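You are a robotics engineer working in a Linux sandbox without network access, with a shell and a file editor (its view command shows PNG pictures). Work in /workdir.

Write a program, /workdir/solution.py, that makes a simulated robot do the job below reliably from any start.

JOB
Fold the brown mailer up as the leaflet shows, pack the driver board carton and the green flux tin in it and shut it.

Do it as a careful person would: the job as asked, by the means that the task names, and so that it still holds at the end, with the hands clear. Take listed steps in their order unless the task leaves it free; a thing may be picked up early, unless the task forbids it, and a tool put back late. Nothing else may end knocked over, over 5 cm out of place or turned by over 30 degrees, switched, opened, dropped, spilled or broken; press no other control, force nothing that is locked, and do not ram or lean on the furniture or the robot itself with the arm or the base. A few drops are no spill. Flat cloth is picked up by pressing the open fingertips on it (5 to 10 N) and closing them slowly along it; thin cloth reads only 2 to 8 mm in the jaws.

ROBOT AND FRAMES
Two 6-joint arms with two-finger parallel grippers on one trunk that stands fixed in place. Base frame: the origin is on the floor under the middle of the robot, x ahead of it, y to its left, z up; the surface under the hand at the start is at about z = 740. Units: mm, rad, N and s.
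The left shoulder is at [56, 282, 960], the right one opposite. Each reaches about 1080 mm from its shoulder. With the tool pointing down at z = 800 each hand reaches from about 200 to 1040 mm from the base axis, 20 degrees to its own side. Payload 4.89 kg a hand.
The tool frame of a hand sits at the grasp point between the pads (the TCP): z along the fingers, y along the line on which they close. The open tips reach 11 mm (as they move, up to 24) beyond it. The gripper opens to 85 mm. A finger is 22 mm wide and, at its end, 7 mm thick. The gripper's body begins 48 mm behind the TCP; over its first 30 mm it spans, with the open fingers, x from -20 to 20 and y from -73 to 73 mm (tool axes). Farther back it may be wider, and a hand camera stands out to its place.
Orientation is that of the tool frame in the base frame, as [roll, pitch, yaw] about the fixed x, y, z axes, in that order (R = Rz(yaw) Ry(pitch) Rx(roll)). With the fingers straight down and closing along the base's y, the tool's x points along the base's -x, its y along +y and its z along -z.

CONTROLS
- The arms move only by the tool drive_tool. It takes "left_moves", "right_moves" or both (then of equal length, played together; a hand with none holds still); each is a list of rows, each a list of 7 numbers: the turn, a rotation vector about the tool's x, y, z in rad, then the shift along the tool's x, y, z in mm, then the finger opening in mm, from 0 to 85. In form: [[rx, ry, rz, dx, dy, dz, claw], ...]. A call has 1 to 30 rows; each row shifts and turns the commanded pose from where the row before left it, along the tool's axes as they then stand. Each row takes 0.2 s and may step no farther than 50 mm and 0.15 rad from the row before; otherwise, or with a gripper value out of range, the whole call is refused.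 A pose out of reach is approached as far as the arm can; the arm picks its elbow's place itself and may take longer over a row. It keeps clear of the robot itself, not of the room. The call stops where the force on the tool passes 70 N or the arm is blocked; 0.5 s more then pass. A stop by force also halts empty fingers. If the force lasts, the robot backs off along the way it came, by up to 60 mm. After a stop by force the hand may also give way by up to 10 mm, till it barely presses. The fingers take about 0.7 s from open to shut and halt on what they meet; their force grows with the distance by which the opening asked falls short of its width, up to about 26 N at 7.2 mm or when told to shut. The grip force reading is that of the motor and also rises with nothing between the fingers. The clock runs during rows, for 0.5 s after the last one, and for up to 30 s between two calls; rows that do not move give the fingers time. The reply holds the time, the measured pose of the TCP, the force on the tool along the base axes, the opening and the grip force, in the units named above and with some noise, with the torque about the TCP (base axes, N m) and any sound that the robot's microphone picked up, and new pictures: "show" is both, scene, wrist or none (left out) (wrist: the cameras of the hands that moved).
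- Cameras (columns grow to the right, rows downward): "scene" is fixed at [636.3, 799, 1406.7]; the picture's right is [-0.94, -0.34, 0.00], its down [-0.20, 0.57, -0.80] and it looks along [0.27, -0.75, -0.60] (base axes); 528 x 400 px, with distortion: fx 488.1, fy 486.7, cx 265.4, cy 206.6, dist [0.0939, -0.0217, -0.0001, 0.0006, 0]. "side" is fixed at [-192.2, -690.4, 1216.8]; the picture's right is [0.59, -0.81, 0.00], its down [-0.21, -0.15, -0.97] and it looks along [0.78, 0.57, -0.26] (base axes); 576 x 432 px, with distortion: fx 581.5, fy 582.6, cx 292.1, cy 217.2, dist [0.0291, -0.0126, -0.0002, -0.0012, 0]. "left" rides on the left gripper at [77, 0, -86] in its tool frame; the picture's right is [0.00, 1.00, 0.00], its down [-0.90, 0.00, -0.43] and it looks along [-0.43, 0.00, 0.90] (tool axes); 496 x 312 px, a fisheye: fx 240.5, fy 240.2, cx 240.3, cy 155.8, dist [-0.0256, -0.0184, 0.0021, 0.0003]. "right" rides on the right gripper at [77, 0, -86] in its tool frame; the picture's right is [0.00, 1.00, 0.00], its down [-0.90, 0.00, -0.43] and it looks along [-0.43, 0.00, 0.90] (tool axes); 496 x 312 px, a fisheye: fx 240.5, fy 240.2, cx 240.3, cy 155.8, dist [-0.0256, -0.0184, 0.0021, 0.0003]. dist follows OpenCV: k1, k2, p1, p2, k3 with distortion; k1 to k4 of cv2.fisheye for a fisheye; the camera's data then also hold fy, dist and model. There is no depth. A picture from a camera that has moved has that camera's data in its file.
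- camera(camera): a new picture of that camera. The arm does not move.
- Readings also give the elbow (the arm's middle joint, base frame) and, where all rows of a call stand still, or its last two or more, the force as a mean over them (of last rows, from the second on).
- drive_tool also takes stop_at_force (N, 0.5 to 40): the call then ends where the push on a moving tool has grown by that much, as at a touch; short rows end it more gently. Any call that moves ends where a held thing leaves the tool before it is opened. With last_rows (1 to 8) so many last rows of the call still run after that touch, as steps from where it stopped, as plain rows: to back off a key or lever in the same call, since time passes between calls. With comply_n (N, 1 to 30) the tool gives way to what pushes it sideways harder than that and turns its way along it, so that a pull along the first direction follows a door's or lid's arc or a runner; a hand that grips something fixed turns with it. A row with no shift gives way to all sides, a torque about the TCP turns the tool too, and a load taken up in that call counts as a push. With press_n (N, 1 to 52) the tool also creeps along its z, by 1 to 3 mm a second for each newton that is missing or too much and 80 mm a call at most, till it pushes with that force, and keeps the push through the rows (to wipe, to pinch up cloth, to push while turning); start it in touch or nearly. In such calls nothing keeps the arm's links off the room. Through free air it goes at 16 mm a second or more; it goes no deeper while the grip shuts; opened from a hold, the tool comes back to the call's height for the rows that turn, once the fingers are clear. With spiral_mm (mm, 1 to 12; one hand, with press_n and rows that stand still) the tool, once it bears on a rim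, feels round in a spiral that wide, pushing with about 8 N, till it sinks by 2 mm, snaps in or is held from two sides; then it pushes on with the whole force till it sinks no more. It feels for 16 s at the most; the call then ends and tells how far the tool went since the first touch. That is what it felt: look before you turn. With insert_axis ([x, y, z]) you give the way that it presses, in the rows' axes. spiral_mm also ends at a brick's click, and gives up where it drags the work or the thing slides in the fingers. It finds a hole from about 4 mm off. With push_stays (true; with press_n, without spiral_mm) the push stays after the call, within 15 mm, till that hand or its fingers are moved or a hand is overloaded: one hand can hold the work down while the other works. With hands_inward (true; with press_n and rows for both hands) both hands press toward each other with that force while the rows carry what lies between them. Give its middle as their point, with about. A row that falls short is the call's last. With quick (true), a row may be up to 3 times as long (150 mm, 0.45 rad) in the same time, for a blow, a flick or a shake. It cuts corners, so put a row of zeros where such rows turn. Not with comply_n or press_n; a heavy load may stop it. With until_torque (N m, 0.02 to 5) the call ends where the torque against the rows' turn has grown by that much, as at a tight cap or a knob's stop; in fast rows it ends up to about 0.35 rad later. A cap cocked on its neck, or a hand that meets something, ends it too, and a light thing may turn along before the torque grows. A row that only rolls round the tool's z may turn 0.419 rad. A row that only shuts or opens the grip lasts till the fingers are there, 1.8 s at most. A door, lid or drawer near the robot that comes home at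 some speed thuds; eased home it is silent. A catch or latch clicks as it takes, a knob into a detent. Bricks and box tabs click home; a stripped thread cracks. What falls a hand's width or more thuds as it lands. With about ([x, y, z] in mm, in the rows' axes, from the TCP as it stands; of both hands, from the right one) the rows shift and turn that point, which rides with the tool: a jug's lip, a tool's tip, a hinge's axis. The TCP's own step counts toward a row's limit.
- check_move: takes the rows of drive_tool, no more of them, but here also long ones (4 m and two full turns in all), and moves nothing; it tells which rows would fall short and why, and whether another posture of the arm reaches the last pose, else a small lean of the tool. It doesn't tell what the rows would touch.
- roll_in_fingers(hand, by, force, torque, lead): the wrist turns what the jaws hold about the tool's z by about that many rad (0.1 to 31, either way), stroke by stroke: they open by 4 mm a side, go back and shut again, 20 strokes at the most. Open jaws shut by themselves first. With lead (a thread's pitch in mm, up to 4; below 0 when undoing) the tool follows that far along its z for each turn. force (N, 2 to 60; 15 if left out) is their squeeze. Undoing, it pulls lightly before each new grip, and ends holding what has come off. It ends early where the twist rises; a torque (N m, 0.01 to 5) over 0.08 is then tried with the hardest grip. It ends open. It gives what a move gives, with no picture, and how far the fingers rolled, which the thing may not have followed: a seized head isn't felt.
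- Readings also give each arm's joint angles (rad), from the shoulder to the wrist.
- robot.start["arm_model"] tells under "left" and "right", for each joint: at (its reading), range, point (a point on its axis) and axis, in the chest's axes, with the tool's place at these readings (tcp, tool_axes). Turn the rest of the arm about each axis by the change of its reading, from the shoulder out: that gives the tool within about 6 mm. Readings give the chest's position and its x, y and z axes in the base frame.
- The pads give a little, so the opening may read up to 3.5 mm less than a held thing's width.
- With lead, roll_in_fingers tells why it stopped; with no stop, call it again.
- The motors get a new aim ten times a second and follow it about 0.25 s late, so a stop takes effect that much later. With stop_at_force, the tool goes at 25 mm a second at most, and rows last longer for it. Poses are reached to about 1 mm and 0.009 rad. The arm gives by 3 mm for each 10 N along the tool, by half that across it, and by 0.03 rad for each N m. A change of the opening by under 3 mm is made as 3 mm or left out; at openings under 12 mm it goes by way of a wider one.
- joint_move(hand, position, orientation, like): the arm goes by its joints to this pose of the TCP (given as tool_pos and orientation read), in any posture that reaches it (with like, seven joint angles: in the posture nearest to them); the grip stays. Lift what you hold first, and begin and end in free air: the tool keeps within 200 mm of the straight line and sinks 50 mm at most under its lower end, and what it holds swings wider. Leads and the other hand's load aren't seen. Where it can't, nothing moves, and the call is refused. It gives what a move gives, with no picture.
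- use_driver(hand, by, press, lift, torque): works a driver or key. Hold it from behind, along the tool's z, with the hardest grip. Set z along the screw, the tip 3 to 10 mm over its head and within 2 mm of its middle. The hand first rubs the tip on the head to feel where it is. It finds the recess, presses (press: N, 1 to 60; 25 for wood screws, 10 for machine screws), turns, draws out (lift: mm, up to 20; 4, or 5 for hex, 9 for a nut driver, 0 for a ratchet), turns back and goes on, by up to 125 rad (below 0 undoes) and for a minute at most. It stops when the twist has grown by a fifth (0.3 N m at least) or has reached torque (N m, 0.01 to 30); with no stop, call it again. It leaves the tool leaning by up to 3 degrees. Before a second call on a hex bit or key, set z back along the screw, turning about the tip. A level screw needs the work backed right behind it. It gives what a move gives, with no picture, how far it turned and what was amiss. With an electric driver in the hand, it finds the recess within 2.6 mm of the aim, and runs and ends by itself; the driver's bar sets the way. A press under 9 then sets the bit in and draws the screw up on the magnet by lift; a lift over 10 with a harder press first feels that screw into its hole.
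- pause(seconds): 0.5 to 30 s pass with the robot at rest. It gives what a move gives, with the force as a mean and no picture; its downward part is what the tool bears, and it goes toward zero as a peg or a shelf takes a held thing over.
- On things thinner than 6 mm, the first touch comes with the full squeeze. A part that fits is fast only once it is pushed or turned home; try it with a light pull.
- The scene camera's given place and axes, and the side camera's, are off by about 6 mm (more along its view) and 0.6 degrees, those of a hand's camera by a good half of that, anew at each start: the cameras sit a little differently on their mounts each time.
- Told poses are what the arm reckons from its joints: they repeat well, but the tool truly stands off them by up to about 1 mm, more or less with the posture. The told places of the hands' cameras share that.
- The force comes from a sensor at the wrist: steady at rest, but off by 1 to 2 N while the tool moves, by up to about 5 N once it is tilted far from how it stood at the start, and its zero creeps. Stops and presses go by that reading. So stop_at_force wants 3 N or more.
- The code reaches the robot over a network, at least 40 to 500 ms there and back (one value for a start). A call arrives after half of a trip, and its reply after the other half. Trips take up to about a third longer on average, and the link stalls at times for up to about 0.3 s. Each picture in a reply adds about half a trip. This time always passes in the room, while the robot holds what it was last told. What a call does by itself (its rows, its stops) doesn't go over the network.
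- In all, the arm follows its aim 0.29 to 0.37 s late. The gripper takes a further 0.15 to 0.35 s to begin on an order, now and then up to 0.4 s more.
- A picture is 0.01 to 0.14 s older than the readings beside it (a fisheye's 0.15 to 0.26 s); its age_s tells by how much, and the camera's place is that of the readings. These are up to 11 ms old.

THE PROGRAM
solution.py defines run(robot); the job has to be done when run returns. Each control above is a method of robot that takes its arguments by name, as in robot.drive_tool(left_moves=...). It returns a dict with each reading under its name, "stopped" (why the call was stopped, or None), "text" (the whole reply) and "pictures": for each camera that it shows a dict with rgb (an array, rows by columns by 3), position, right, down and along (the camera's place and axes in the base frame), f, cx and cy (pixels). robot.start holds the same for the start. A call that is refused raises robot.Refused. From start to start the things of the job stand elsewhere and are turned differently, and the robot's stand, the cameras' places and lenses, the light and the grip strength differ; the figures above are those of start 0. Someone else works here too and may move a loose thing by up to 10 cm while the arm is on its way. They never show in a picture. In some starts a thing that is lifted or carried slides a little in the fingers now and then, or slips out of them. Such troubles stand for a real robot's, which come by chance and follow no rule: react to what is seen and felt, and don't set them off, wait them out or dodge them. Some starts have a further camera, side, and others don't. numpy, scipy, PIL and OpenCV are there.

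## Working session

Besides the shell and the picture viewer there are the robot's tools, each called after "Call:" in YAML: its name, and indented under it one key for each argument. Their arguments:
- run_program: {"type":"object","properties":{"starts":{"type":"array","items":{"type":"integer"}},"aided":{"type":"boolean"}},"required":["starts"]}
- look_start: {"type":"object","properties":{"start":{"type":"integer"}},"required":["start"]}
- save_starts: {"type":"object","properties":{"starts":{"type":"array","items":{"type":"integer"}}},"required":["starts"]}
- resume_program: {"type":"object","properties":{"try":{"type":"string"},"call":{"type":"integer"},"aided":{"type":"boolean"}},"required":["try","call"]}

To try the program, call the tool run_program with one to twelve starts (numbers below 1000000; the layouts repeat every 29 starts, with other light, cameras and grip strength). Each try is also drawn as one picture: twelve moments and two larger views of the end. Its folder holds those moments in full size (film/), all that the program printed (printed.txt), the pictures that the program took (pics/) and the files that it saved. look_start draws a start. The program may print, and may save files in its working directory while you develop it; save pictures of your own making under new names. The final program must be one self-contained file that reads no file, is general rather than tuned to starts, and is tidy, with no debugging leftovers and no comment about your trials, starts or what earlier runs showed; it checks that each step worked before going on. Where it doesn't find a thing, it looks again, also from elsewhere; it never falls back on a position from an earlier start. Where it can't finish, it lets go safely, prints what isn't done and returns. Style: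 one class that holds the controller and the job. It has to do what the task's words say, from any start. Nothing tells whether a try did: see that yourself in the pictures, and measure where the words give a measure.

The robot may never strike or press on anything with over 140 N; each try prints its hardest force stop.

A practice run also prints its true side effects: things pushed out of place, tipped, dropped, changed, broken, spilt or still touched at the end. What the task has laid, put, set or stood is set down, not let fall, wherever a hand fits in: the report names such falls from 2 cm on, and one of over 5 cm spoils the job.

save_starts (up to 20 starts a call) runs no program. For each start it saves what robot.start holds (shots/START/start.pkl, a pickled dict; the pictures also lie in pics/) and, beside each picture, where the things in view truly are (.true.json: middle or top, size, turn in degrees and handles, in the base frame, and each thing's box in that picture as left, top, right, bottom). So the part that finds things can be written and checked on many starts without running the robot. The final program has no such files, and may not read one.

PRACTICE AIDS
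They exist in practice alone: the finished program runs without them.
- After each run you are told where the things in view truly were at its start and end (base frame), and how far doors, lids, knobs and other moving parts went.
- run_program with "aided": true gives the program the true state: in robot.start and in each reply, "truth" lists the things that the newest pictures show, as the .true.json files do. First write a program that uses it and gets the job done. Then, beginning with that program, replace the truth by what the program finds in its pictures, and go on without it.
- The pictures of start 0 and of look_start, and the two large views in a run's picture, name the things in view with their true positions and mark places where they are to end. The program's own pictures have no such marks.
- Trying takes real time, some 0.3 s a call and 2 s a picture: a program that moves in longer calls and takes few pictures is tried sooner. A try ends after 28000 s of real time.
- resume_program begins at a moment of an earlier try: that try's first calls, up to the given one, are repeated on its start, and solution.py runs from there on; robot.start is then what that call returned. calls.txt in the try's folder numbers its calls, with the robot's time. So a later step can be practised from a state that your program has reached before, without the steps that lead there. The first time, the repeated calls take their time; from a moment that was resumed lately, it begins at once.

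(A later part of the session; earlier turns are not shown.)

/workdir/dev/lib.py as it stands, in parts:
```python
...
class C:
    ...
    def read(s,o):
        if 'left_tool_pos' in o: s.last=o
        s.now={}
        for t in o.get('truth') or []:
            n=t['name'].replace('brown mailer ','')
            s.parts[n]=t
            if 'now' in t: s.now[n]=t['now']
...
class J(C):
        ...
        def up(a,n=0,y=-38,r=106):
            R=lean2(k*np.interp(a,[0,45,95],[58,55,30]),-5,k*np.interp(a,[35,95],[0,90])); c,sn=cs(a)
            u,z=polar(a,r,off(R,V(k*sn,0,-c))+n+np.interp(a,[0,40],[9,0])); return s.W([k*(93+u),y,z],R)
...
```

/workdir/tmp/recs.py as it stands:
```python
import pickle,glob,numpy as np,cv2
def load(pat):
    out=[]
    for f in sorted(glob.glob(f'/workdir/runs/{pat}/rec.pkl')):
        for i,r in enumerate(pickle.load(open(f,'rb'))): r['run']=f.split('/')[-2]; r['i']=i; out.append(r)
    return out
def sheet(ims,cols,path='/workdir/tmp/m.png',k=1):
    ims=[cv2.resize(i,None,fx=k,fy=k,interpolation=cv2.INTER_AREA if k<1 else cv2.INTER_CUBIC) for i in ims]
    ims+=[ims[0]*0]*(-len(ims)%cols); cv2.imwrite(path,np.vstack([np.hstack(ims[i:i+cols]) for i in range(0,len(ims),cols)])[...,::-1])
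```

View /workdir/tmp/m.png

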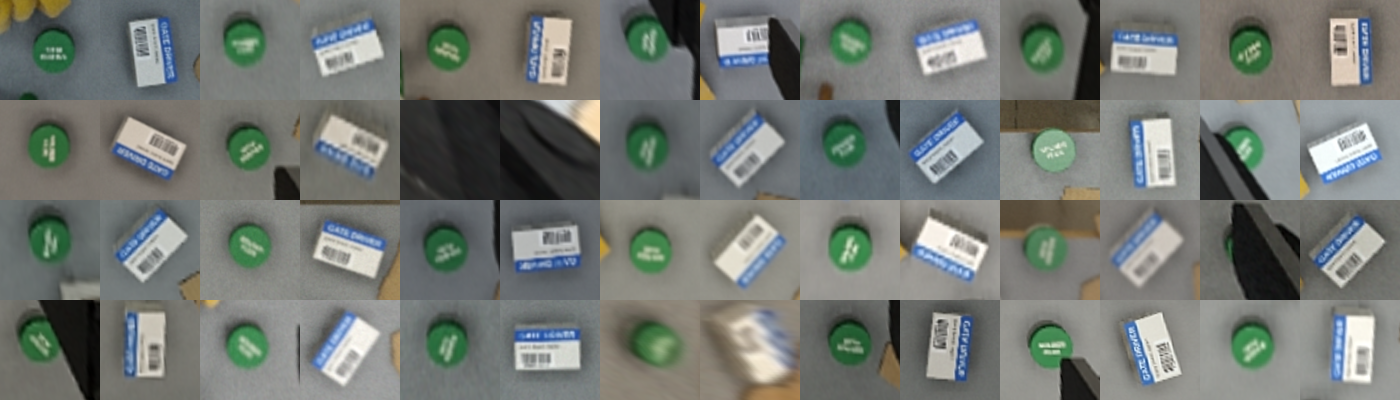

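```bash
cd /workdir; mkdir -p src; cat > src/a_head.py <<'E'
"""Folds the brown mailer up, packs the carton and the tin in it and shuts it.

Lengths are in mm and angles in degrees. The box frame has its origin under the
middle of the mailer's floor, x to the mailer's right, y toward the lid, z up.
The mailer is folded at the table's front edge, where a finger gets under it.
"""
import cv2
import numpy as np
from scipy.spatial.transform import Rotation

LEFT, RIGHT = 'left', 'right'
SIDE = {LEFT: -1, RIGHT: 1}
OTHER = {LEFT: RIGHT, RIGHT: LEFT}
X, Y, Z = np.eye(3)
TABLE_Z = 740.0
CARD = 3.0
ITEM_HEIGHT = 17.0
CARTON, TIN = 'driver board carton', 'green flux tin'
ITEM_WIDTH = {CARTON: 48.0, TIN: 51.0}
ITEM_RADIUS = {CARTON: 46.0, TIN: 26.0}
CAMERA_AT = np.array([77.0, 0.0, -86.0])
FINGERTIP = np.array([[i * x, j * y, z] for x, y, z in ((11, 7.5, 0), (10, 13, -6))
                      for i in (-1, 1) for j in (-1, 1)])


class Failed(Exception):
    """A step did not work, and cannot be put right."""


def vec(*values):
    return np.array(values, float)


def unit(v):
    return np.asarray(v, float) / np.linalg.norm(v)


def cos_sin(angle):
    return np.cos(np.radians(angle)), np.sin(np.radians(angle))


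def wrap(angle, period=360):
    return (angle + period / 2) % period - period / 2


def ramp(value, zero, one):
    return np.clip((value - zero) / (one - zero), 0, 1)


def rot(axis, angle):
    return cv2.Rodrigues(unit(axis) * np.radians(angle))[0]


def pointing(along, camera_side):
    """Tool axes with the fingers along a direction and the camera to one side."""
    z = unit(along)
    x = unit(camera_side - z * (camera_side @ z))
    return np.column_stack([x, np.cross(z, x), z])


def lean(to_x, to_y, roll=0):
    """Tool axes of a hand that points down, with its wrist leaning toward +x and +y."""
    return rot((-to_y, to_x, 1e-9), np.hypot(to_x, to_y)) @ pointing(-Z, rot(Z, roll) @ -Y)


def tip_length(gap):
    """How far the fingertips reach beyond the TCP."""
    return np.sqrt(57.5 ** 2 - (gap / 2 - 5.7) ** 2) - 33.0


def standoff(axes, normal):
    """Distance from a panel's mid-plane to the middle of a shut fingertip touching it."""
    return np.max(-FINGERTIP @ axes.T @ normal) + CARD / 2


def rectangle(x0, x1, y0, y1):
    return np.array([[x0, y0], [x1, y0], [x1, y1], [x0, y1]], float)


def mailer_panels():
    """For each panel of the flat mailer: parent, point on its crease, crease axis, outline."""
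    ear = np.array([[90, 60], [143, 60], [143, 97], [118, 113], [90, 113]], float)
    curve = np.column_stack(cos_sin(np.linspace(-90, 0, 7)))
    wing = np.vstack([vec(82, 167) + 49 * curve, [[131, 202], [82, 218]]])
    flap = np.vstack([[[78, 224]], vec(58, 258) + 20 * curve[::-1] * [1, -1]])
    inner = np.array([[158.1, -54], [215, -51], [215, 51], [158.1, 54]])
    panels = {
        'floor': (None, None, None, rectangle(-93, 93, -56.5, 56.5)),
        'front wall': ('floor', vec(0, -56.5, 0), -X, rectangle(-90, 90, -114.5, -56.5)),
        'back wall': ('floor', vec(0, 56.5, 0), X, rectangle(-90, 90, 56.5, 114.5)),
        'lid': ('back wall', vec(0, 114.5, 0), X, rectangle(-82, 82, 114.5, 224)),
        'flap': ('lid', vec(0, 224, 0), X, np.vstack([flap, flap[::-1] * [-1, 1]])),
    }
    for side, k in SIDE.items():
        for name, parent, x, outline in (
                ('front ear', 'front wall', 90, ear * [1, -1]),
                ('back ear', 'back wall', 90, ear),
                ('wing', 'lid', 82, wing),
                ('outer wall', 'floor', 93, rectangle(93, 151.2, -57.5, 57.5)),
                ('wall top', f'{side} outer wall', 151.2, rectangle(151.2, 158.1, -56, 56)),
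                ('inner wall', f'{side} wall top', 158.1, inner)):
            panels[f'{side} {name}'] = (parent, vec(k * x, 0, 0), -k * Y, outline * [k, 1])
    return panels


def rim_points(outline):
    """Evenly spread points of an outline, each with a neighbour along it and one above it."""
    points = []
    for a, b in zip(outline, np.roll(outline, -1, axis=0)):
        a, b = vec(*a, 0), vec(*b, 0)
        for t in np.linspace(0, 1, int(np.linalg.norm(b - a) / 6) + 1, endpoint=False):
            point = a + t * (b - a)
            points.append([point, point + unit(b - a), point + Z * CARD / 2])
    return np.array(points)


PANELS = mailer_panels()
RIMS = {name: rim_points(panel[3]) for name, panel in PANELS.items()}


def panel_rims(state):
    """The rim points of all panels in the base frame, for a pose and crease angles."""
    frames = {'floor': (rot(Z, state['yaw']), vec(state['x'], state['y'], TABLE_Z + CARD / 2))}
    for name, (parent, crease, axis, _) in PANELS.items():
        if parent:
            axes, origin = frames[parent]
            fold = rot(axis, state[name])
            frames[name] = (axes @ fold, origin + axes @ (crease - fold @ crease))
    return [RIMS[name] @ axes.T + origin for name, (axes, origin) in frames.items()]


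def project(view, points, state):
    """Fisheye pixels of base-frame points, with the state's correction of the camera mount."""
    mount = vec(*(state[view['hand'], i] for i in range(6)))
    local = ((points - view['position']) @ view['axes'] - mount[:3]) @ cv2.Rodrigues(np.radians(mount[3:]))[0]
    radius = np.hypot(local[..., 0], local[..., 1]) + 1e-9
    theta = np.arctan2(radius, local[..., 2])
    scale = theta * np.polyval([*view['dist'][::-1], 1], theta ** 2) / radius
    return local[..., :2] * scale[..., None] * (view['f'], view['fy']) + (view['cx'], view['cy'])


def sample(image, pixels):
    return cv2.remap(image, pixels.astype(np.float32), None, cv2.INTER_LINEAR)


def fill(image, pixels):
    cv2.fillPoly(image, [np.round(pixels * 16).astype(np.int32)], 1, shift=4)


def hand_blocks(gap):
    """Corners, in the tool frame, of blocks that enclose a hand and its wrist."""
    tip, half = tip_length(gap), gap / 2
    spans = [((-25, 25), (-45, 45), (-95, -44)), ((-55, 100), (-42, 42), (-330, -75))]
    for k in (-1, 1):
        spans += [((-14, 14), (k * (half - 3), k * (half + 17)), (tip - 40, tip + 3)),
                  ((-21, 21), (k * (half - 3), k * (half + 30)), (tip - 50, tip - 33)),
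                  ((-22, 22), (k * 8, k * 76), (-85, tip - 50))]
    return [np.array([[x, y, z] for x in xs for y in ys for z in zs]) for xs, ys, zs in spans]


def best_match(maps, template, yaws):
    """Score, pixel and yaw at which template(x, y), turned by yaw, fits a stack of maps best."""
    best = (-np.inf, None, None)
    for yaw in yaws:
        weights = template(yaw).astype(np.float32)
        scores = sum(cv2.filter2D(m, -1, w, borderType=cv2.BORDER_CONSTANT) for m, w in zip(maps, weights))
        pixel = np.unravel_index(np.argmax(scores), scores.shape)
        score = scores[pixel] / np.maximum(weights, 0).sum()
        if score > best[0]:
            best = (score, pixel, yaw)
    return best


E
cat > src/c_see.py <<'E'

    # ---- seeing ----

    def picture(self, hand):
        """A new picture of a hand's camera, with maps of what its pixels show."""
        reply = self.robot.camera(camera=hand)
        view = dict(reply['pictures'][hand], hand=hand)
        view['axes'] = np.column_stack([view['right'], view['down'], view['along']])
        log = np.log(cv2.GaussianBlur(view['rgb'].astype(np.float32), (0, 0), 0.7) + 4)
        red, green, blue = log.transpose(2, 0, 1)
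        colour = np.dstack([red - blue, green - (red + blue) / 2, log.mean(axis=2)])
        known = self.unhidden(view)

        grid = np.stack(np.meshgrid(np.arange(650, 950, 5), np.arange(-250, 350, 5), TABLE_Z), -1)[:, :, 0]
        pixels = project(view, grid, self.state)
        on_table = sample(colour, pixels)[sample(known, pixels) > 0.9]
        if hand not in self.table_tint:
            self.table_tint[hand] = self.find_table_tint(on_table)
        tint = self.table_tint[hand]
        bare = on_table[np.linalg.norm(on_table[:, :2] - tint, axis=1) < 0.07, 2]
        level = np.median(bare) if len(bare) > 30 else np.median(colour[known > 0, 2])
        warm, greenish, light = (colour - vec(*tint, level)).astype(np.float32).transpose(2, 0, 1)

        known *= light > -1.3
        neutral = ramp(np.hypot(warm, 2 * greenish), 0.17, 0.09)
        maps = {
            'card': ramp(warm, 0.33, 0.45) * ramp(warm, 1.05, 0.85) * ramp(greenish, -0.02, 0.02),
            'table': neutral * ramp(light, 0.3, 0.15),
            'white': neutral * ramp(light, 0.1, 0.28),
            'green': ramp(greenish - 0.5 * np.maximum(warm, 0), 0.06, 0.16),
            'blue': ramp(warm, -0.2, -0.45) * ramp(greenish, 0.2, 0.1),
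        }
        view.update({name: m * known for name, m in maps.items()}, known=known, warm=warm)
        return view

    @staticmethod
    def find_table_tint(colours):
        """The table's tint: the coolest one that covers a good share of the work area."""
        if len(colours) < 500:
            raise Failed('the table is not in view')
        warm = colours[:, 0]
        levels = np.percentile(warm, np.arange(1, 100))
        share = (np.abs(warm - levels[:, None]) < 0.04).mean(axis=1)
        level = levels[np.argmax(share > 0.3 * share.max())]
        return np.median(colours[np.abs(warm - level) < 0.1, :2], axis=0)

    def unhidden(self, view):
        """1 where a picture shows the room, 0 where it shows a hand or lies outside the lens."""
        rows, columns = np.indices(view['rgb'].shape[:2])
        hidden = (np.hypot(columns - view['cx'], rows - view['cy']) > 0.98 * view['f']).astype(np.uint8)
        for hand in SIDE:
            position, axes = self.measured(hand)
            for i, block in enumerate(hand_blocks(self.gap(hand))):
                corners = block @ axes.T + position
                if (hand, i) != (view['hand'], 1) and ((corners - view['position']) @ view['along']).max() > 0:
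                    dense = ((corners + corners[:, None]) / 2).reshape(-1, 3)
                    fill(hidden, cv2.convexHull(project(view, dense, self.state).astype(np.float32)))
        return 1 - cv2.dilate(hidden, np.ones((5, 5), np.uint8)).astype(np.float32)

    def top_view(self, views, middle, reach, step, height=0):
        """The views' maps, laid on a level plane; rows run along x and columns along y."""
        span = np.arange(-reach, reach + step / 2, step)
        grid = np.stack(np.meshgrid(middle[0] + span, middle[1] + span, TABLE_Z + height, indexing='ij'), -1)[:, :, 0]
        pixels = [project(view, grid, self.state) for view in views]
        top = {name: sum(sample(view[name], p) for view, p in zip(views, pixels))
               for name in ('known', 'card', 'table', 'white', 'green', 'blue')}
        count = np.maximum(top['known'], 1)
        return dict({name: m / count for name, m in top.items()}, grid=grid[..., :2])

    def find_edge(self, views):
        """Measures the x of the table's front edge, which the robot faces squarely."""
        top = self.top_view(views, (640, 60), 330, 1)
        table = top['table']
        floor = top['known'] - table - top['card']
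        step = np.r_[-np.ones(30), 0, np.ones(30)]
        contrast = np.correlate((table - floor).mean(axis=1), step, 'same')
        row = 150 + np.argmax(contrast[150:-150])
        band = slice(row - 15, row + 16)
        clean = (top['known'][band].min(axis=0) > 0.9) & (table[row + 8:row + 30].mean(axis=0) > 0.9) \
            & (table[row - 15:row - 8].mean(axis=0) < 0.2)
        if clean.sum() < 40:
            return False
        self.edge = top['grid'][row + 15, 0, 0] + 0.5 - np.median(table[band, clean].sum(axis=0))
        return True

    def search_mailer(self, views, middle, reach, turn):
        """Sets the mailer's pose to the one, within reach and turn, that covers the most card."""
        step = 4
        top = self.top_view(views, middle, reach + 290, step, CARD)
        here = vec(self.state['x'], self.state['y'], 0)
        eye = np.mean([view['position'] for view in views], axis=0)

        def template(yaw):
            shape = np.zeros((161, 161), np.uint8)
            for rim in panel_rims(dict(self.state, yaw=yaw)):
                rays = rim[:, 0] - eye
                shadow = eye + rays * (TABLE_Z + CARD - eye[2]) / rays[:, 2:]
                fill(shape, (shadow - here)[:, 1::-1] / step + 80)
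            return [2.0 * shape - cv2.dilate(shape, np.ones((13, 13), np.uint8))]

        yaws = self.state['yaw'] + np.arange(-turn, turn + 1, 4)
        _, pixel, yaw = best_match([2 * top['card'] - top['known']], template, yaws)
        self.state.update(x=top['grid'][pixel][0], y=top['grid'][pixel][1], yaw=wrap(yaw))

    def outline_gaps(self, view, reach):
        """For the mailer's outline in a view: which rim points, their normals, and where the card ends."""
        rims = [project(view, rim, self.state) for rim in panel_rims(self.state)]
        shape = np.zeros(view['known'].shape, np.uint8)
        for rim in rims:
            fill(shape, rim[:, 0])
        points, ahead, above = np.concatenate(rims).transpose(1, 0, 2)
        normals = (ahead - points)[:, ::-1] * (1, -1)
        normals /= np.linalg.norm(normals, axis=1, keepdims=True) + 1e-9

        def across(image, offsets):
            return sample(image, points[:, None] + normals[:, None] * offsets[:, None])

        shape, near = shape.astype(np.float32), np.arange(2.0, 6.0)
        side = across(shape, -near).mean(axis=1) - across(shape, near).mean(axis=1)
        normals *= np.where(side < 0, -1, 1)[:, None]
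        offsets = np.arange(-reach - 3, reach + 3.1, 0.5)
        known = across(view['known'], offsets)
        card = 2 * across(view['card'], offsets) - known
        total = np.cumsum(np.pad(card, ((0, 0), (1, 0))), axis=1)
        at, width = np.arange(6, len(offsets) - 5), max(6, reach)
        step = 2 * total[:, at] - total[:, np.maximum(at - width, 0)] - total[:, np.minimum(at + width, len(offsets))]
        coarse = offsets[at[np.argmax(step - 0.02 * np.abs(offsets[at]), axis=1)]]
        close = np.abs(offsets - coarse[:, None]) <= 2.5
        slope = np.maximum(-np.gradient(across(view['warm'], offsets), axis=1), 0) ** 2 * close + 1e-12
        ends = slope @ offsets / slope.sum(axis=1) - np.abs(((above - points) * normals).sum(axis=1))
        ends[(step.max(axis=1) < 6) | (np.where(close, known, 1).min(axis=1) < 0.9)] = np.nan
        chosen = np.flatnonzero((np.abs(side) > 0.9) & (known[:, np.abs(offsets) < 3].min(axis=1) > 0.9))
        return chosen, normals[chosen], ends[chosen]

    def fit_mailer(self, views, free):
        """Fits the state's free entries, each given with its leeway, to the mailer's outline.

        Returns the share of the outline in view that matches.
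        """
        names, leeway = list(free), vec(*free.values())
        prior = vec(*(self.state[name] for name in names))
        for reach in (24, 16, 10, 6, 4, 3, 3):
            gaps = [self.outline_gaps(view, reach) for view in views]

            def along_normals(state):
                points = np.concatenate(panel_rims(state))[:, 0]
                return np.concatenate([(project(view, points[chosen], state) * normals).sum(axis=1)
                                       for view, (chosen, normals, _) in zip(views, gaps)])

            now = along_normals(self.state)
            errors = np.concatenate([ends for _, _, ends in gaps])
            found = np.isfinite(errors)
            if found.sum() < 25:
                return 0.0
            jacobian = np.column_stack([(along_normals({**self.state, name: self.state[name] + 0.1}) - now) / 0.1
                                        for name in names])[found]
            values, change = vec(*(self.state[name] for name in names)), np.zeros(len(names))
            for _ in range(6):
                weights = 0.5 / (1 + ((errors[found] - jacobian @ change) / (reach / 4)) ** 2) ** 2
                normal = (jacobian.T * weights) @ jacobian + np.diag(leeway ** -2)
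                change = np.linalg.solve(normal, (jacobian.T * weights) @ errors[found] + (prior - values) / leeway ** 2)
            self.state.update(zip(names, values + change))
        return np.sum(np.abs(errors[found] - jacobian @ change) < 1.5) / len(errors)

    def find_item(self, name, views, middle, reach, height=ITEM_HEIGHT):
        """The place and yaw of the carton or the tin within reach of middle, or None."""
        def match(middle, reach, step, yaws):
            top = self.top_view(views, middle, reach + 50, step, height)
            span = np.arange(-54, 55, step)
            gx, gy = np.meshgrid(span, span, indexing='ij')

            def carton(yaw):
                c, s = cos_sin(yaw)
                along, across = gx * c + gy * s, gy * c - gx * s
                top_face = (np.abs(along) < 39) & (np.abs(across) < 24)
                around = (np.abs(along) < 46) & (np.abs(across) < 31)
                band = top_face & (across > 10)
                return [4.0 * band - around, 1.5 * (top_face & ~band) - 0.75 * around, -1.0 * top_face]

            def tin(_):
                radius = np.hypot(gx, gy)
                return [2.0 * (radius < 25.5) - (radius < 38)]

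            if name == CARTON:
                score, pixel, yaw = best_match([top['blue'], top['white'], top['card']], carton, yaws)
            else:
                score, pixel, yaw = best_match([top['green']], tin, [0])
            return score, top['grid'][pixel], yaw

        score, place, yaw = match(middle, reach, 3, range(0, 360, 8))
        score, place, yaw = match(place, 10, 1, yaw + np.arange(-8, 9, 2))
        self.score = score
        return (place, yaw) if score > 0.3 else None
E
cat > tmp/off.py <<'E'
import sys,json,pickle,time; sys.path.insert(0,'/workdir/tmp')
from recs import *
src=open('/workdir/src/a_head.py').read()+'''
class M:
    def __init__(s):
        s.state={n:0.0 for n in PANELS}; s.state.update({(h,i):0.0 for h in SIDE for i in range(6)},x=780,y=190,yaw=-90); s.table_tint={}; s.robot=s
    def camera(s,camera): return dict(pictures={camera:s.pic})
    def measured(s,h): return np.array(s.o[h+'_tool_pos']),Rotation.from_euler('xyz',s.o[h+'_orientation']).as_matrix()
    def gap(s,h): return s.o[h+'_finger_gap']
    def view(s,r): s.pic=r['pic']; s.o=r['o']; return s.picture(r['cam'])
'''+open('/workdir/src/c_see.py').read()
exec(src); np.set_printoptions(precision=1,suppress=True,linewidth=200)
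T=json.load(open('/workdir/tmp/truth.json'))
def true_pose(tr):
    d={t['name']:t for t in tr}; m=d['brown mailer']; return m['centre'][0],m['centre'][1],m['yaw']
def draw(m,v):
    im=cv2.resize(v['rgb'],None,fx=2,fy=2,interpolation=cv2.INTER_CUBIC); im[cv2.resize(v['known'],None,fx=2,fy=2)<0.5,2]=160
    for rim in panel_rims(m.state): cv2.polylines(im,[np.int32((project(v,rim[:,0],m.state)*2+0.5)*16)],True,(255,0,255),1,cv2.LINE_AA,4)
    return im
POSE=dict(x=30,y=30,yaw=10)
def MOUNT(*hs): return {(h,i):(3 if i<3 else 0.35) for h in hs for i in range(6)}
E
cat > tmp/t6.py <<'E'
from off import *
ims=[]
for s in range(29):
    st=pickle.load(open(f'/workdir/shots/{s}/start.pkl','rb')); m=M(); d=T[str(s)]; t=time.time()
    V=[m.view(dict(pic=st['pictures'][h],o=st,cam=h)) for h in SIDE]
    ok=m.find_edge(V); m.search_mailer(V,(790,180),200,180); q=m.fit_mailer(V,POSE); b=d['brown mailer']
    out=f"{s} edge {m.edge if ok else 0:.1f} q{q:.2f} {vec(m.state['x']-b['centre'][0],m.state['y']-b['centre'][1],wrap(m.state['yaw']-b['yaw']))} z{b['centre'][2]:.0f}"
    for n in(CARTON,TIN):
        r=m.find_item(n,V,(830,-50),300); out+=f" | {m.score:.2f}"+(f" {r[0]-d[n]['centre'][:2]}"+(f" {wrap(r[1]-d[n]['yaw']):.0f}" if n==CARTON else '') if r else ' none')
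    print(out,f'{time.time()-t:.1f}s')
    if s in(0,9): ims+=[draw(m,v) for v in V]
sheet(ims,2,k=0.7)
E
cd tmp; python3 t6.py
```

```text
Traceback (most recent call last):
  File "/workdir/tmp/t6.py", line 6, in <module>
    ok=m.find_edge(V); m.search_mailer(V,(790,180),200,180); q=m.fit_mailer(V,POSE); b=d['brown mailer']
                       ~~~~~~~~~~~~~~~^^^^^^^^^^^^^^^^^^^^^
  File "<string>", line 283, in search_mailer
  File "<string>", line 165, in best_match
AttributeError: 'list' object has no attribute 'astype'
```

```bash
cd /workdir; sed -i 's/weights = template(yaw).astype(np.float32)/weights = np.array(template(yaw), np.float32)/' src/a_head.py; cd tmp; python3 t6.py
```

```text
0 edge 584.9 q0.57 [ 1.4 -1.  -0.8] z741 | 0.79 [-1.  3.] 0 | 0.62 [-3.  4.] 3.5s
1 edge 583.3 q0.62 [-3.8 -0.5 -0.7] z741 | 0.83 [-4. -4.] 0 | 0.72 [-10.   3.] 3.6s
2 edge 631.9 q0.75 [-2.4 -2.6  0.1] z741 | 0.68 [-2. -2.] -1 | 0.55 [ 1. -2.] 3.0s
3 edge 633.1 q0.93 [-2.6 -0.3 -0.3] z741 | 0.77 [-4.  0.] -3 | 0.03 none 3.1s
4 edge 584.8 q0.73 [ 2.1 -1.7 -0.5] z741 | 0.71 [-2.  0.] 0 | 0.64 [-8.  2.] 2.9s
5 edge 588.1 q0.54 [ 0.  -2.5 -0. ] z741 | 0.78 [ 3. -7.] 0 | 0.04 none 3.3s
6 edge 584.0 q0.68 [-3.5 -3.9 -0.5] z741 | 0.58 [0. 0.] 0 | 0.55 [-11.   6.] 3.0s
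7 edge 585.9 q0.41 [4.  4.7 0.6] z741 | 0.67 [-3. -1.] 2 | 0.51 [-3.  0.] 3.8s
8 edge 587.5 q0.71 [ 4.2  1.  -0.2] z741 | 0.42 [-274. -263.] -60 | 0.61 [3. 5.] 3.2s
9 edge 638.7 q0.54 [ 1.4 -6.1  0.6] z741 | 0.44 [-205. -465.] 179 | 0.13 none 2.8s
10 edge 587.0 q0.77 [ 1.6 -3.3  0.6] z741 | 0.83 [-1. -1.] -1 | 0.51 [ -70. -213.] 3.0s
11 edge 636.4 q0.52 [ 3.  -1.2  0.7] z741 | 0.66 [-1. -5.] 0 | 0.72 [-4. -7.] 2.7s
12 edge 638.0 q0.59 [3.4 6.1 0. ] z741 | 0.69 [4. 3.] 0 | 0.66 [2. 5.] 2.7s
13 edge 635.6 q0.47 [-3.4 -1.9 -0.1] z741 | 0.58 [ 2. -5.] 2 | 0.53 [  38. -209.] 2.8s
14 edge 583.4 q0.71 [-3.4 -0.9 -0.1] z741 | 0.70 [-4.  3.] 0 | 0.41 [-119. -203.] 2.6s
15 edge 583.8 q0.80 [-2.3 -4.9  0.1] z741 | 0.78 [-2. -2.] 0 | 0.72 [-6. -1.] 3.5s
16 edge 584.1 q0.95 [-0.7 -1.6  0.1] z741 | 0.80 [-2. -4.] 0 | 0.67 [-2. -6.] 3.5s
17 edge 636.8 q0.84 [ 4.9 -2.1 -0.1] z741 | 0.70 [-5.  8.] -2 | 0.57 [-2.  2.] 3.6s
18 edge 632.8 q0.63 [-3.3  4.4 -0.1] z741 | 0.55 [-2.  1.] 2 | 0.48 [-15.   0.] 3.8s
19 edge 635.6 q0.80 [-1.7 -3.2 -0.1] z741 | 0.81 [-1. -4.] -1 | 0.71 [-1. -6.] 3.7s
20 edge 637.7 q0.80 [ 3.1 -2.9 -0.4] z741 | 0.80 [ 1. -3.] 0 | 0.53 [-7. -7.] 3.1s
21 edge 586.6 q0.40 [-1.1 -7.5  0.4] z741 | 0.67 [-5. -5.] 0 | 0.65 [-12.   4.] 3.0s
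22 edge 584.7 q0.48 [ 2.6  0.3 -0.1] z741 | 0.48 [-2. -4.] -1 | 0.61 [-2. -2.] 3.2s
23 edge 634.9 q0.78 [-0.8 -3.8  0. ] z741 | 0.79 [-2. -4.] 1 | 0.11 none 3.5s
24 edge 590.4 q0.53 [ 4.2 -3.3  0.2] z741 | 0.79 [3. 6.] 0 | 0.57 [-3. 15.] 3.7s
25 edge 580.4 q0.72 [-4.5 -6.9 -0.5] z741 | 0.56 [-4. -2.] 1 | 0.69 [-7. -2.] 3.6s
26 edge 627.5 q0.68 [-2.5  4.1  0.4] z741 | 0.48 [ 230. -218.] -20 | 0.54 [  91. -122.] 4.0s
27 edge 0.0 q0.65 [-0.4  2.1 -0.2] z741 | 0.75 [-3.  4.] -1 | 0.72 [-13.   2.] 3.9s
28 edge 584.0 q0.66 [-3.6  1.7  0. ] z741 | 0.58 [  -6. -238.] -140 | 0.71 [-3.  1.] 3.9s
```

```bash
cd /workdir/tmp; cat > t7.py <<'E'
from off import *
import glob
ims=[]
for run in sorted(glob.glob('/workdir/runs/03[14]*')):
    run=run.split('/')[-1]; R=load(run); s=run.split('start')[1]; d=T[s]; m=M(); out=run
    if run[2]=='1':
        V=[m.view(r) for r in R[:4]]; ok=m.find_edge(V); m.search_mailer(V,(790,180),200,180); q=m.fit_mailer(V,POSE); b=d['brown mailer']
        out+=f" edge {m.edge if ok else 0:.1f} q{q:.2f} {vec(m.state['x']-b['centre'][0],m.state['y']-b['centre'][1],wrap(m.state['yaw']-b['yaw']))}"
        q=m.fit_mailer(V,{**POSE,**MOUNT(LEFT,RIGHT)}); m.find_edge(V)
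        out+=f" edge {m.edge:.1f} q{q:.2f} {vec(m.state['x']-b['centre'][0],m.state['y']-b['centre'][1],wrap(m.state['yaw']-b['yaw']))}"
        for n in(CARTON,TIN):
            r=m.find_item(n,V,(830,-50),300); out+=f" | {m.score:.2f}"+(f" {r[0]-d[n]['centre'][:2]}"+(f" {wrap(r[1]-d[n]['yaw']):.0f}" if n==CARTON else '') if r else ' none')
        print(out); out='    '; print('      ',vec(*(m.state[LEFT,i] for i in range(6))))
    C=[r for r in R if r['tag'] in('cal','cal0')]; m=M(); V=[m.view(r) for r in C]; tp=true_pose(C[0]['truth'])
    m.search_mailer(V,(720,190),100,180); m.fit_mailer(V,POSE); q=m.fit_mailer(V,{**POSE,**MOUNT(LEFT)}); ok=m.find_edge(V)
    print(out,f'cal q{q:.2f} edge {m.edge if ok else 0:.1f}',vec(m.state['x'],m.state['y'],m.state['yaw'])-tp,vec(*(m.state[LEFT,i] for i in range(6))),end=' single:')
    for v in V: q=m.fit_mailer([v],POSE); print(vec(m.state['x'],m.state['y'],m.state['yaw'])-tp,end='')
    print()
    if s in('20','13') : ims+=[draw(m,v) for v in V[:2]]
sheet(ims[:4],2,k=0.8)
E
python3 t7.py
```

```text
Traceback (most recent call last):
  File "/workdir/tmp/t7.py", line 7, in <module>
    V=[m.view(r) for r in R[:4]]; ok=m.find_edge(V); m.search_mailer(V,(790,180),200,180); q=m.fit_mailer(V,POSE); b=d['brown mailer']
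       ~~~~~~^^^
  File "<string>", line 181, in view
  File "<string>", line 193, in picture
  File "<string>", line 233, in unhidden
  File "<string>", line 179, in measured
KeyError: 'left_tool_pos'
```

```bash
cd /workdir/tmp; python3 - <<'E'
s=open('off.py').read()
s=s.replace("def view(s,r): s.pic=r['pic']; s.o=r['o']; return s.picture(r['cam'])","""def view(s,r):
        s.pic=c=r['pic']; s.o=r['o']
        if 'left_tool_pos' not in s.o:
            h=r['cam']; A=np.column_stack([c['right'],c['down'],c['along']])@np.array([[0,1,0],[-0.9023,0,-0.431],[-0.431,0,0.9023]]); g=0 if r['run'][2]=='4' or r['i']==4 else 85
            s.o={h+'_tool_pos':c['position']-A@CAMERA_AT,h+'_orientation':Rotation.from_matrix(A).as_euler('xyz'),h+'_finger_gap':g,OTHER[h]+'_tool_pos':[0,0,2000],OTHER[h]+'_orientation':[3.14,0,0],OTHER[h]+'_finger_gap':0}
        return s.picture(r['cam'])""")
open('off.py','w').write(s)
E
python3 t7.py
```

```text
031_start0 edge 584.2 q0.53 [-1.2  1.9  0.4] edge 589.9 q0.89 [6.8 2.2 0.2] | 0.82 [5. 1.] 0 | 0.67 [5. 1.]
       [ 2.7  4.7 -7.3 -0.7  0.5 -0.1]
     cal q0.86 edge 582.2 [ 0.7  0.4 -0.1] [ 1.4  0.4 -9.5 -0.5  0.3  0.1] single:[ 0.5  0.2 -0. ][ 0.6  0.4 -0.1][ 1.2  0.4 -0.1][ 0.7  0.5 -0.1]
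031_start10 edge 585.9 q0.78 [ 2.4 -1.9  0.4] edge 589.8 q0.90 [ 7.3 -0.7  0.4] | 0.85 [ 4. -2.] -1 | 0.63 [ 6. -2.]
       [ 0.7  2.2 -4.8 -0.5  0.1  0. ]
     cal q0.84 edge 583.5 [ 0.2 -0.5  0.3] [ 0.2  0.5 -7.1  0.   0.1  0. ] single:[ 0.  -0.6  0.2][-0.  -0.8  0.2][ 0.4 -0.3  0.4][ 0.1 -0.5  0.3]
031_start13 edge 635.2 q0.53 [-4.1 -1.3 -0.1] edge 635.8 q0.87 [ 2.5 -0.3  0.1] | 0.79 [ 3. -2.] 0 | 0.69 [ 2. -2.]
       [ 0.4  3.1  0.9 -0.3  0.1 -0.2]
     cal q0.83 edge 0.0 [-0.2  0.1 -0.8] [ 0.4  0.9  2.  -0.3 -0.1 -0. ] single:[-0.4 -0.3 -0.7][-0.3 -0.2 -0.7][ 0.1  0.4 -0.8][-0.3  0.4 -0.8]
031_start20 edge 638.6 q0.81 [ 3.5 -2.7 -0.7] edge 641.0 q0.88 [ 5.9 -0.2 -0.1] | 0.84 [ 5. -1.] 0 | 0.69 [4. 0.]
       [ 1.4  2.2 -3.2 -0.1  0.4 -0.5]
     cal q0.85 edge 633.0 [-0.5  0.3  0.1] [ 1.1 -0.3 -4.4  0.1  0.4  0.2] single:[-0.5  0.3  0. ][-0.6  0.3  0.1][0.  0.3 0.2][-0.6  0.4  0.3]
031_start22 edge 584.9 q0.48 [ 2.5 -2.6 -0.3] edge 588.4 q0.87 [7.2 1.7 0.4] | 0.79 [ 5. -1.] 1 | 0.66 [7. 0.]
       [ 0.1  1.8 -5.1 -0.1  0.1 -0.5]
     cal q0.83 edge 581.7 [ 2.4 -0.2 -0.5] [-1.5  0.7 -5.1  0.1 -0.2 -0.1] single:[ 2.7 -0.7 -0.5][ 2.1 -0.  -0.5][ 2.4 -0.1 -0.6][ 2.3  0.1 -0.6]
031_start24 edge 584.4 q0.41 [ 0.9 -0.7 -1.5] edge 589.8 q0.88 [6.3 2.2 0.4] | 0.83 [5. 1.] 0 | 0.75 [5. 1.]
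       [ 4.8  3.8 -8.2 -0.   0.2 -0. ]
     cal q0.84 edge 585.8 [ 1.7  1.7 -0.1] [  3.6   0.  -10.4  -0.1   0.2   0. ] single:[ 0.7  1.6 -0.1][1.4 2.  0.2][ 2.4  1.6 -0.3][ 1.8  1.8 -0.1]
031_start28 edge 582.7 q0.56 [-4.8  0.4  0. ] edge 585.8 q0.88 [ 2.3  0.3 -0.1] | 0.78 [ 4. -2.] 0 | 0.78 [1. 0.]
       [ 1.3  2.6 -7.9 -0.1  0.4  0. ]
     cal q0.83 edge 583.5 [ 0.8 -0.9  0.2] [ 0.8  2.4 -8.2  0.   0.3  0.1] single:[ 0.  -1.1  0.3][ 0.9 -0.7  0.2][ 0.9 -0.5  0.4][ 0.9 -1.2  0.1]
031_start9 edge 634.2 q0.65 [-1.7 -5.6 -0.1] edge 638.7 q0.87 [ 4.3  1.9 -0.2] | 0.76 [6. 0.] -1 | 0.61 [ 5. -3.]
       [ 4.   2.9 -0.9 -0.4  0.4  0.4]
     cal q0.82 edge 634.6 [-0.5  0.4  0.6] [ 3.5  2.2 -1.3 -0.1  0.4  0.1] single:[-0.7  0.2  0.6][-0.4  0.6  0.5][-0.5  0.4  0.6][-0.5  0.4  0.6]
034_start18 cal q0.84 edge 633.1 [-1.4  0.3 -0.3] [ 0.3  2.5 -6.5 -0.  -0.1 -0. ] single:[-1.3  0.  -0.3][-1.7  0.4 -0.3][-1.4 -0.1 -0.3][-1.4  1.  -0.3]
034_start20 cal q0.83 edge 633.0 [-0.6  1.9  0.3] [ 1.3  0.8 -5.2  0.2  0.4  0.1] single:[-0.5  1.7  0.2][-0.8  2.2  0.1][-0.3  2.1  0.4][-0.7  2.4  0.3]
034_start22 cal q0.81 edge 581.6 [ 0.6  0.1 -0.3] [-1.6  0.8 -5.9  0.1 -0.2 -0.1] single:[ 0.7 -0.4 -0.1][ 0.5 -0.3 -0.1][ 0.7  1.  -0.4][ 0.4  0.3 -0.4]
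```

```bash
cd /workdir/tmp; cat > t8.py <<'E'
from off import *
import glob
acc=0;n=0; res={}
xs=np.arange(-235,235,0.4); ys=np.arange(295,-130,-0.4); G=np.stack(np.meshgrid(xs,ys,[1.5]),-1)[:,:,0]
for run in sorted(glob.glob('/workdir/runs/03[14]*')):
    run=run.split('/')[-1]; R=load(run); C=[r for r in R if r['tag'] in('cal','cal0')]; m=M(); V=[m.view(r) for r in C]
    m.search_mailer(V,(720,190),100,180); m.fit_mailer(V,POSE); F={**POSE,**MOUNT(LEFT)}; m.fit_mailer(V,F)
    dz=m.state[LEFT,2]; m.state[LEFT,2]=dz+5.5; F.pop((LEFT,2)); m.fit_mailer(V,F)
    for v in V:
        P=G@rot(Z,m.state['yaw']).T+[m.state['x'],m.state['y'],740]; px=project(v,P,m.state); k=sample(v['known'],px)[...,None]
        im=sample(v['rgb'].astype(np.float32),px); im/=im[500:800,400:800].mean((0,1))/vec(170,140,100); acc=acc+im*k; n=n+k
im=np.uint8(np.clip((acc/(n+1e-3)-125)*2+125,0,255))
for rim in panel_rims({**m.state,'x':0,'y':0,'yaw':0}):
    for p in rim[:,0]: cv2.circle(im,(int(round((p[0]+235)/.4)),int(round((295-p[1])/.4))),1,(255,0,255),-1)
cv2.imwrite('m.png',im[...,::-1])
E
python3 t8.py
```

```text
(no output)
```

View /workdir/tmp/m.png

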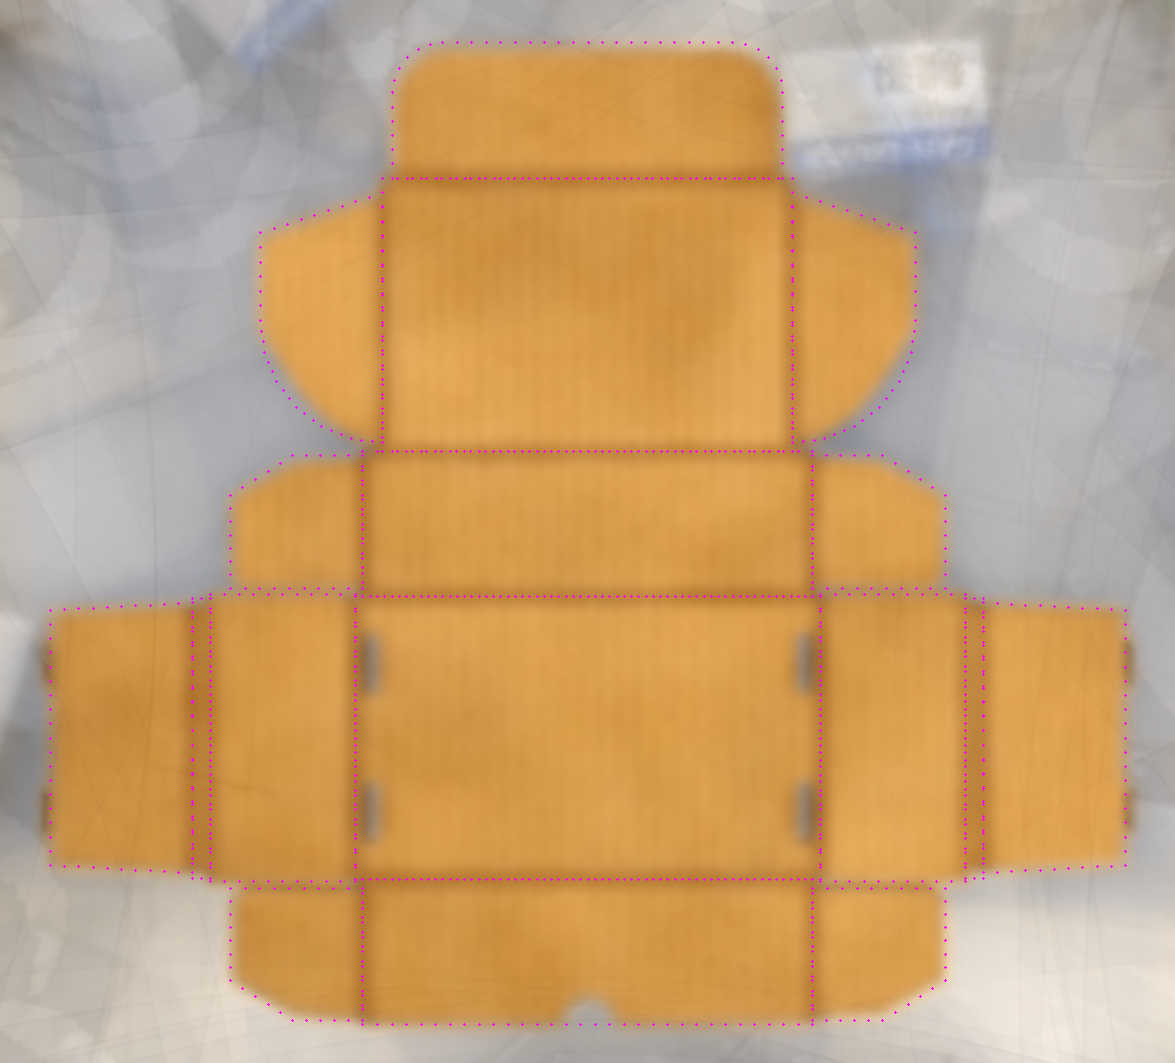

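```bash
cd /workdir; python3 - <<'E'
s=open('src/a_head.py').read()
s=s.replace("[[90, 60], [143, 60], [143, 97], [118, 113], [90, 113]]","[[90, 60], [142.5, 60], [142.5, 96], [118, 111.5], [90, 111.5]]")
s=s.replace("wing = np.vstack([vec(82, 167) + 49 * curve, [[131, 202], [82, 218]]])","wing = np.vstack([vec(82, 174) + (48.5, 54) * curve, [[130.5, 202], [82, 218]]])")
s=s.replace("vec(58, 258) + 20","vec(58, 255.5) + 20")
open('src/a_head.py','w').write(s)
E
cd tmp; cat > t8.py <<'E'
from off import *
import glob
res={}; st0={**M().state,'x':0,'y':0,'yaw':0}; P0=np.concatenate(panel_rims(st0))[:,0]; nm=np.concatenate([[n]*len(r) for n,r in RIMS.items()])
for run in sorted(glob.glob('/workdir/runs/03[14]*')):
    run=run.split('/')[-1]; R=load(run); C=[r for r in R if r['tag'] in('cal','cal0')]; m=M(); V=[m.view(r) for r in C]
    m.search_mailer(V,(720,190),100,180); m.fit_mailer(V,POSE); F={**POSE,**MOUNT(LEFT)}; q=m.fit_mailer(V,F); m.find_edge(V); tp=true_pose(C[0]['truth'])
    print(run,f'{q:.2f} {getattr(m,"edge",0):.1f}',vec(m.state['x'],m.state['y'],m.state['yaw'])-tp,vec(*(m.state[LEFT,i] for i in range(6))))
    for v in V:
        c,n,e=m.outline_gaps(v,3)
        for i,x in zip(c,e): res.setdefault(i,[]).append(x)
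for n in PANELS:
    if 'left' in n: continue
    print(n,' '.join(f'({P0[i,0]:.0f},{P0[i,1]:.0f}):{np.nanmedian(res[i]):.1f}' for i in sorted(res)[::1] if nm[i]==n and len(res[i])>15 and i%2==0))
E
python3 t8.py 2>&1 | grep -v Warn
```

```text
031_start0 0.92 582.7 [ 0.4 -0.1 -0.1] [ 0.9  0.2 -8.  -0.5  0.3  0.1]
031_start10 0.91 583.7 [-0.4 -0.4  0.3] [ 0.4 -0.3 -5.8 -0.1  0.1  0. ]
031_start13 0.91 0.0 [ 0.2  0.3 -0.8] [ 0.6  0.3  3.3 -0.4 -0.1 -0. ]
031_start20 0.92 633.4 [-0.4  0.8  0.1] [ 1.6  0.3 -3.   0.2  0.3  0.1]
031_start22 0.90 582.1 [ 1.7 -0.2 -0.6] [-1.5 -0.6 -3.9  0.  -0.2 -0.1]
031_start24 0.93 586.2 [ 1.6  1.3 -0.1] [ 3.5  0.2 -8.8  0.   0.2  0. ]
031_start28 0.91 583.9 [ 0.5 -0.7  0.2] [ 0.9  1.7 -6.9 -0.   0.3  0.1]
031_start9 0.90 635.0 [-0.   0.4  0.5] [ 3.2  1.7  0.2 -0.1  0.4  0.1]
034_start18 0.92 633.4 [-0.9  0.2 -0.3] [ 0.3  2.3 -5.  -0.  -0.1 -0. ]
034_start20 0.93 633.5 [-0.1  1.9  0.3] [ 1.4  0.4 -4.1  0.2  0.3  0.1]
034_start22 0.89 582.1 [ 1.1  0.1 -0.2] [-1.9  0.6 -4.3  0.1 -0.1 -0. ]
floor 
front wall (-90,-114):-0.4 (-78,-114):-0.0 (-67,-114):0.0 (-55,-114):-0.0 (-44,-114):0.1 (-32,-114):0.0 (-20,-114):-0.0 (-9,-114):-3.3 (3,-114):-3.9 (15,-114):-0.1 (26,-114):0.1 (38,-114):0.1 (49,-114):0.1 (61,-114):0.1 (73,-114):0.0 (84,-114):-0.0
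back wall (-90,114):-0.3
lid (82,218):1.1 (-82,218):1.1
flap (78,234):-0.5 (78,245):-0.6 (78,256):-0.8 (75,266):-0.9 (68,273):-0.5 (58,276):0.0 (46,276):0.3 (35,276):0.4 (23,276):0.4 (12,276):0.4 (0,276):0.3 (-12,276):0.4 (-23,276):0.4 (-35,276):0.4 (-46,276):0.4 (-58,276):0.2 (-68,273):-0.4 (-75,266):-0.6 (-78,256):-0.5 (-78,245):-0.3 (-78,234):-0.3
right front ear (142,-70):-0.1 (142,-81):-0.1 (142,-91):-0.2 (138,-99):0.1 (128,-105):-0.1 (118,-112):-0.7 (107,-112):0.0 (96,-112):0.2
right back ear (142,65):-0.3 (142,75):0.0 (142,86):0.0 (142,96):-0.5 (133,102):-0.0 (123,108):-0.3 (112,112):-0.2 (101,112):0.3
right wing (95,122):0.1 (102,125):-0.5 (110,130):-1.2 (116,136):-1.9 (121,143):-1.6 (126,151):-1.3 (129,160):-0.4 (130,169):0.6 (130,180):0.4 (130,191):0.3 (130,202):-0.8 (120,206):-0.2 (109,209):-0.0 (98,213):0.1 (87,216):-0.0
right outer wall (151,-58):-0.1 (151,58):-0.5
right wall top (151,-56):0.3 (158,-56):-2.8 (155,56):-1.0
right inner wall (158,-54):-0.3 (169,-53):-0.2 (181,-53):-0.2 (192,-52):-0.1 (204,-52):-0.3 (215,-51):-1.4 (215,-40):0.4 (215,-28):1.1 (215,-17):0.1 (215,-6):-0.2 (215,6):-0.2 (215,17):0.1 (215,28):1.1 (215,40):0.4 (215,51):-1.1 (204,52):-0.2 (192,52):-0.1 (181,53):-0.2 (169,53):-0.3
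```

```bash
cd /workdir; python3 - <<'E'
s=open('src/a_head.py').read()
s=s.replace("wing = np.vstack([vec(82, 174) + (48.5, 54) * curve,","wing = np.vstack([vec(82, 178) + (48.5, 57) * curve,")
open('src/a_head.py','w').write(s)
s=open('src/c_see.py').read()
s=s.replace("slope.sum(axis=1) - np.abs(","slope.sum(axis=1) + 0.5 - np.abs(")
open('src/c_see.py','w').write(s)
E
cd tmp; python3 t8.py 2>&1 | grep -v Warn | cut -c1-330 | grep -v 'wall\|ear'; cat > t9.py <<'E'
from off import *
ims=[]
for run in('031_start13','034_start20','031_start9'):
    R=load(run); C=[r for r in R if r['tag'] in('cal','cal0')]; m=M(); V=[m.view(r) for r in C]
    t=m.top_view(V,(640,60),330,1.5); ims.append(np.uint8(255*np.dstack([t['card'],t['known']*.4+t['white']*.6,t['table']])))
    v=V[0]; ims.append(cv2.resize(np.uint8(255*np.dstack([v['card'],v['known']*.4+v['white']*.6,v['table']])),ims[0].shape[:2]))
sheet(ims[::2]+ims[1::2],3)
E
python3 t9.py
```

```text
031_start0 0.95 583.1 [ 0.2 -0.2 -0.1] [ 1.1 -0.1 -5.8 -0.4  0.3  0.1]
031_start10 0.94 584.4 [-0.7 -0.3  0.3] [ 0.1 -0.3 -3.7  0.   0.2  0.1]
031_start13 0.93 0.0 [ 0.2  0.5 -0.8] [ 0.2 -0.3  5.5 -0.4 -0.  -0. ]
031_start20 0.93 634.0 [-0.5  0.9  0.1] [ 0.9 -0.3 -0.7  0.2  0.4  0.2]
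031_start22 0.93 582.7 [ 1.3 -0.1 -0.5] [-1.1 -0.5 -1.7  0.1 -0.2 -0.1]
031_start24 0.93 586.6 [ 1.3  1.1 -0.1] [ 3.9 -0.6 -6.8 -0.   0.2  0. ]
031_start28 0.93 584.3 [ 0.4 -0.8  0.2] [ 0.3  1.3 -4.6 -0.   0.4  0.1]
031_start9 0.94 635.7 [-0.1  0.2  0.5] [ 3.4  1.4  2.3 -0.1  0.4  0.1]
034_start18 0.93 633.6 [-0.9  0.2 -0.3] [ 0.4  1.7 -2.8 -0.  -0.1 -0. ]
034_start20 0.95 634.0 [-0.1  1.9  0.3] [ 1.3 -0.1 -1.8  0.2  0.3  0.1]
034_start22 0.91 582.6 [ 1.1  0.1 -0.3] [-1.9 -0.5 -2.1  0.1 -0.1 -0. ]
floor 
lid (82,218):1.0 (-82,218):1.1
flap (78,234):-0.2 (78,245):-0.3 (78,256):-0.6 (75,266):-0.9 (68,273):-0.6 (58,276):-0.1 (46,276):0.2 (35,276):0.3 (23,276):0.3 (12,276):0.3 (0,276):0.1 (-12,276):0.2 (-23,276):0.3 (-35,276):0.2 (-46,276):0.3 (-58,276):0.0 (-68,273):-0.4 (-75,266):-0.6 (-78,256):-0.3 (-78,245):-0.1 (-78,234):-0.1
right wing (95,123):1.4 (102,127):0.6 (110,132):-0.1 (116,138):-0.8 (121,146):-0.5 (126,154):0.0 (129,163):0.8 (130,173):0.8 (130,183):0.4 (130,192):0.3 (130,202):-1.0 (120,206):-0.3 (109,209):-0.1 (98,213):-0.1 (87,216):-0.1
```

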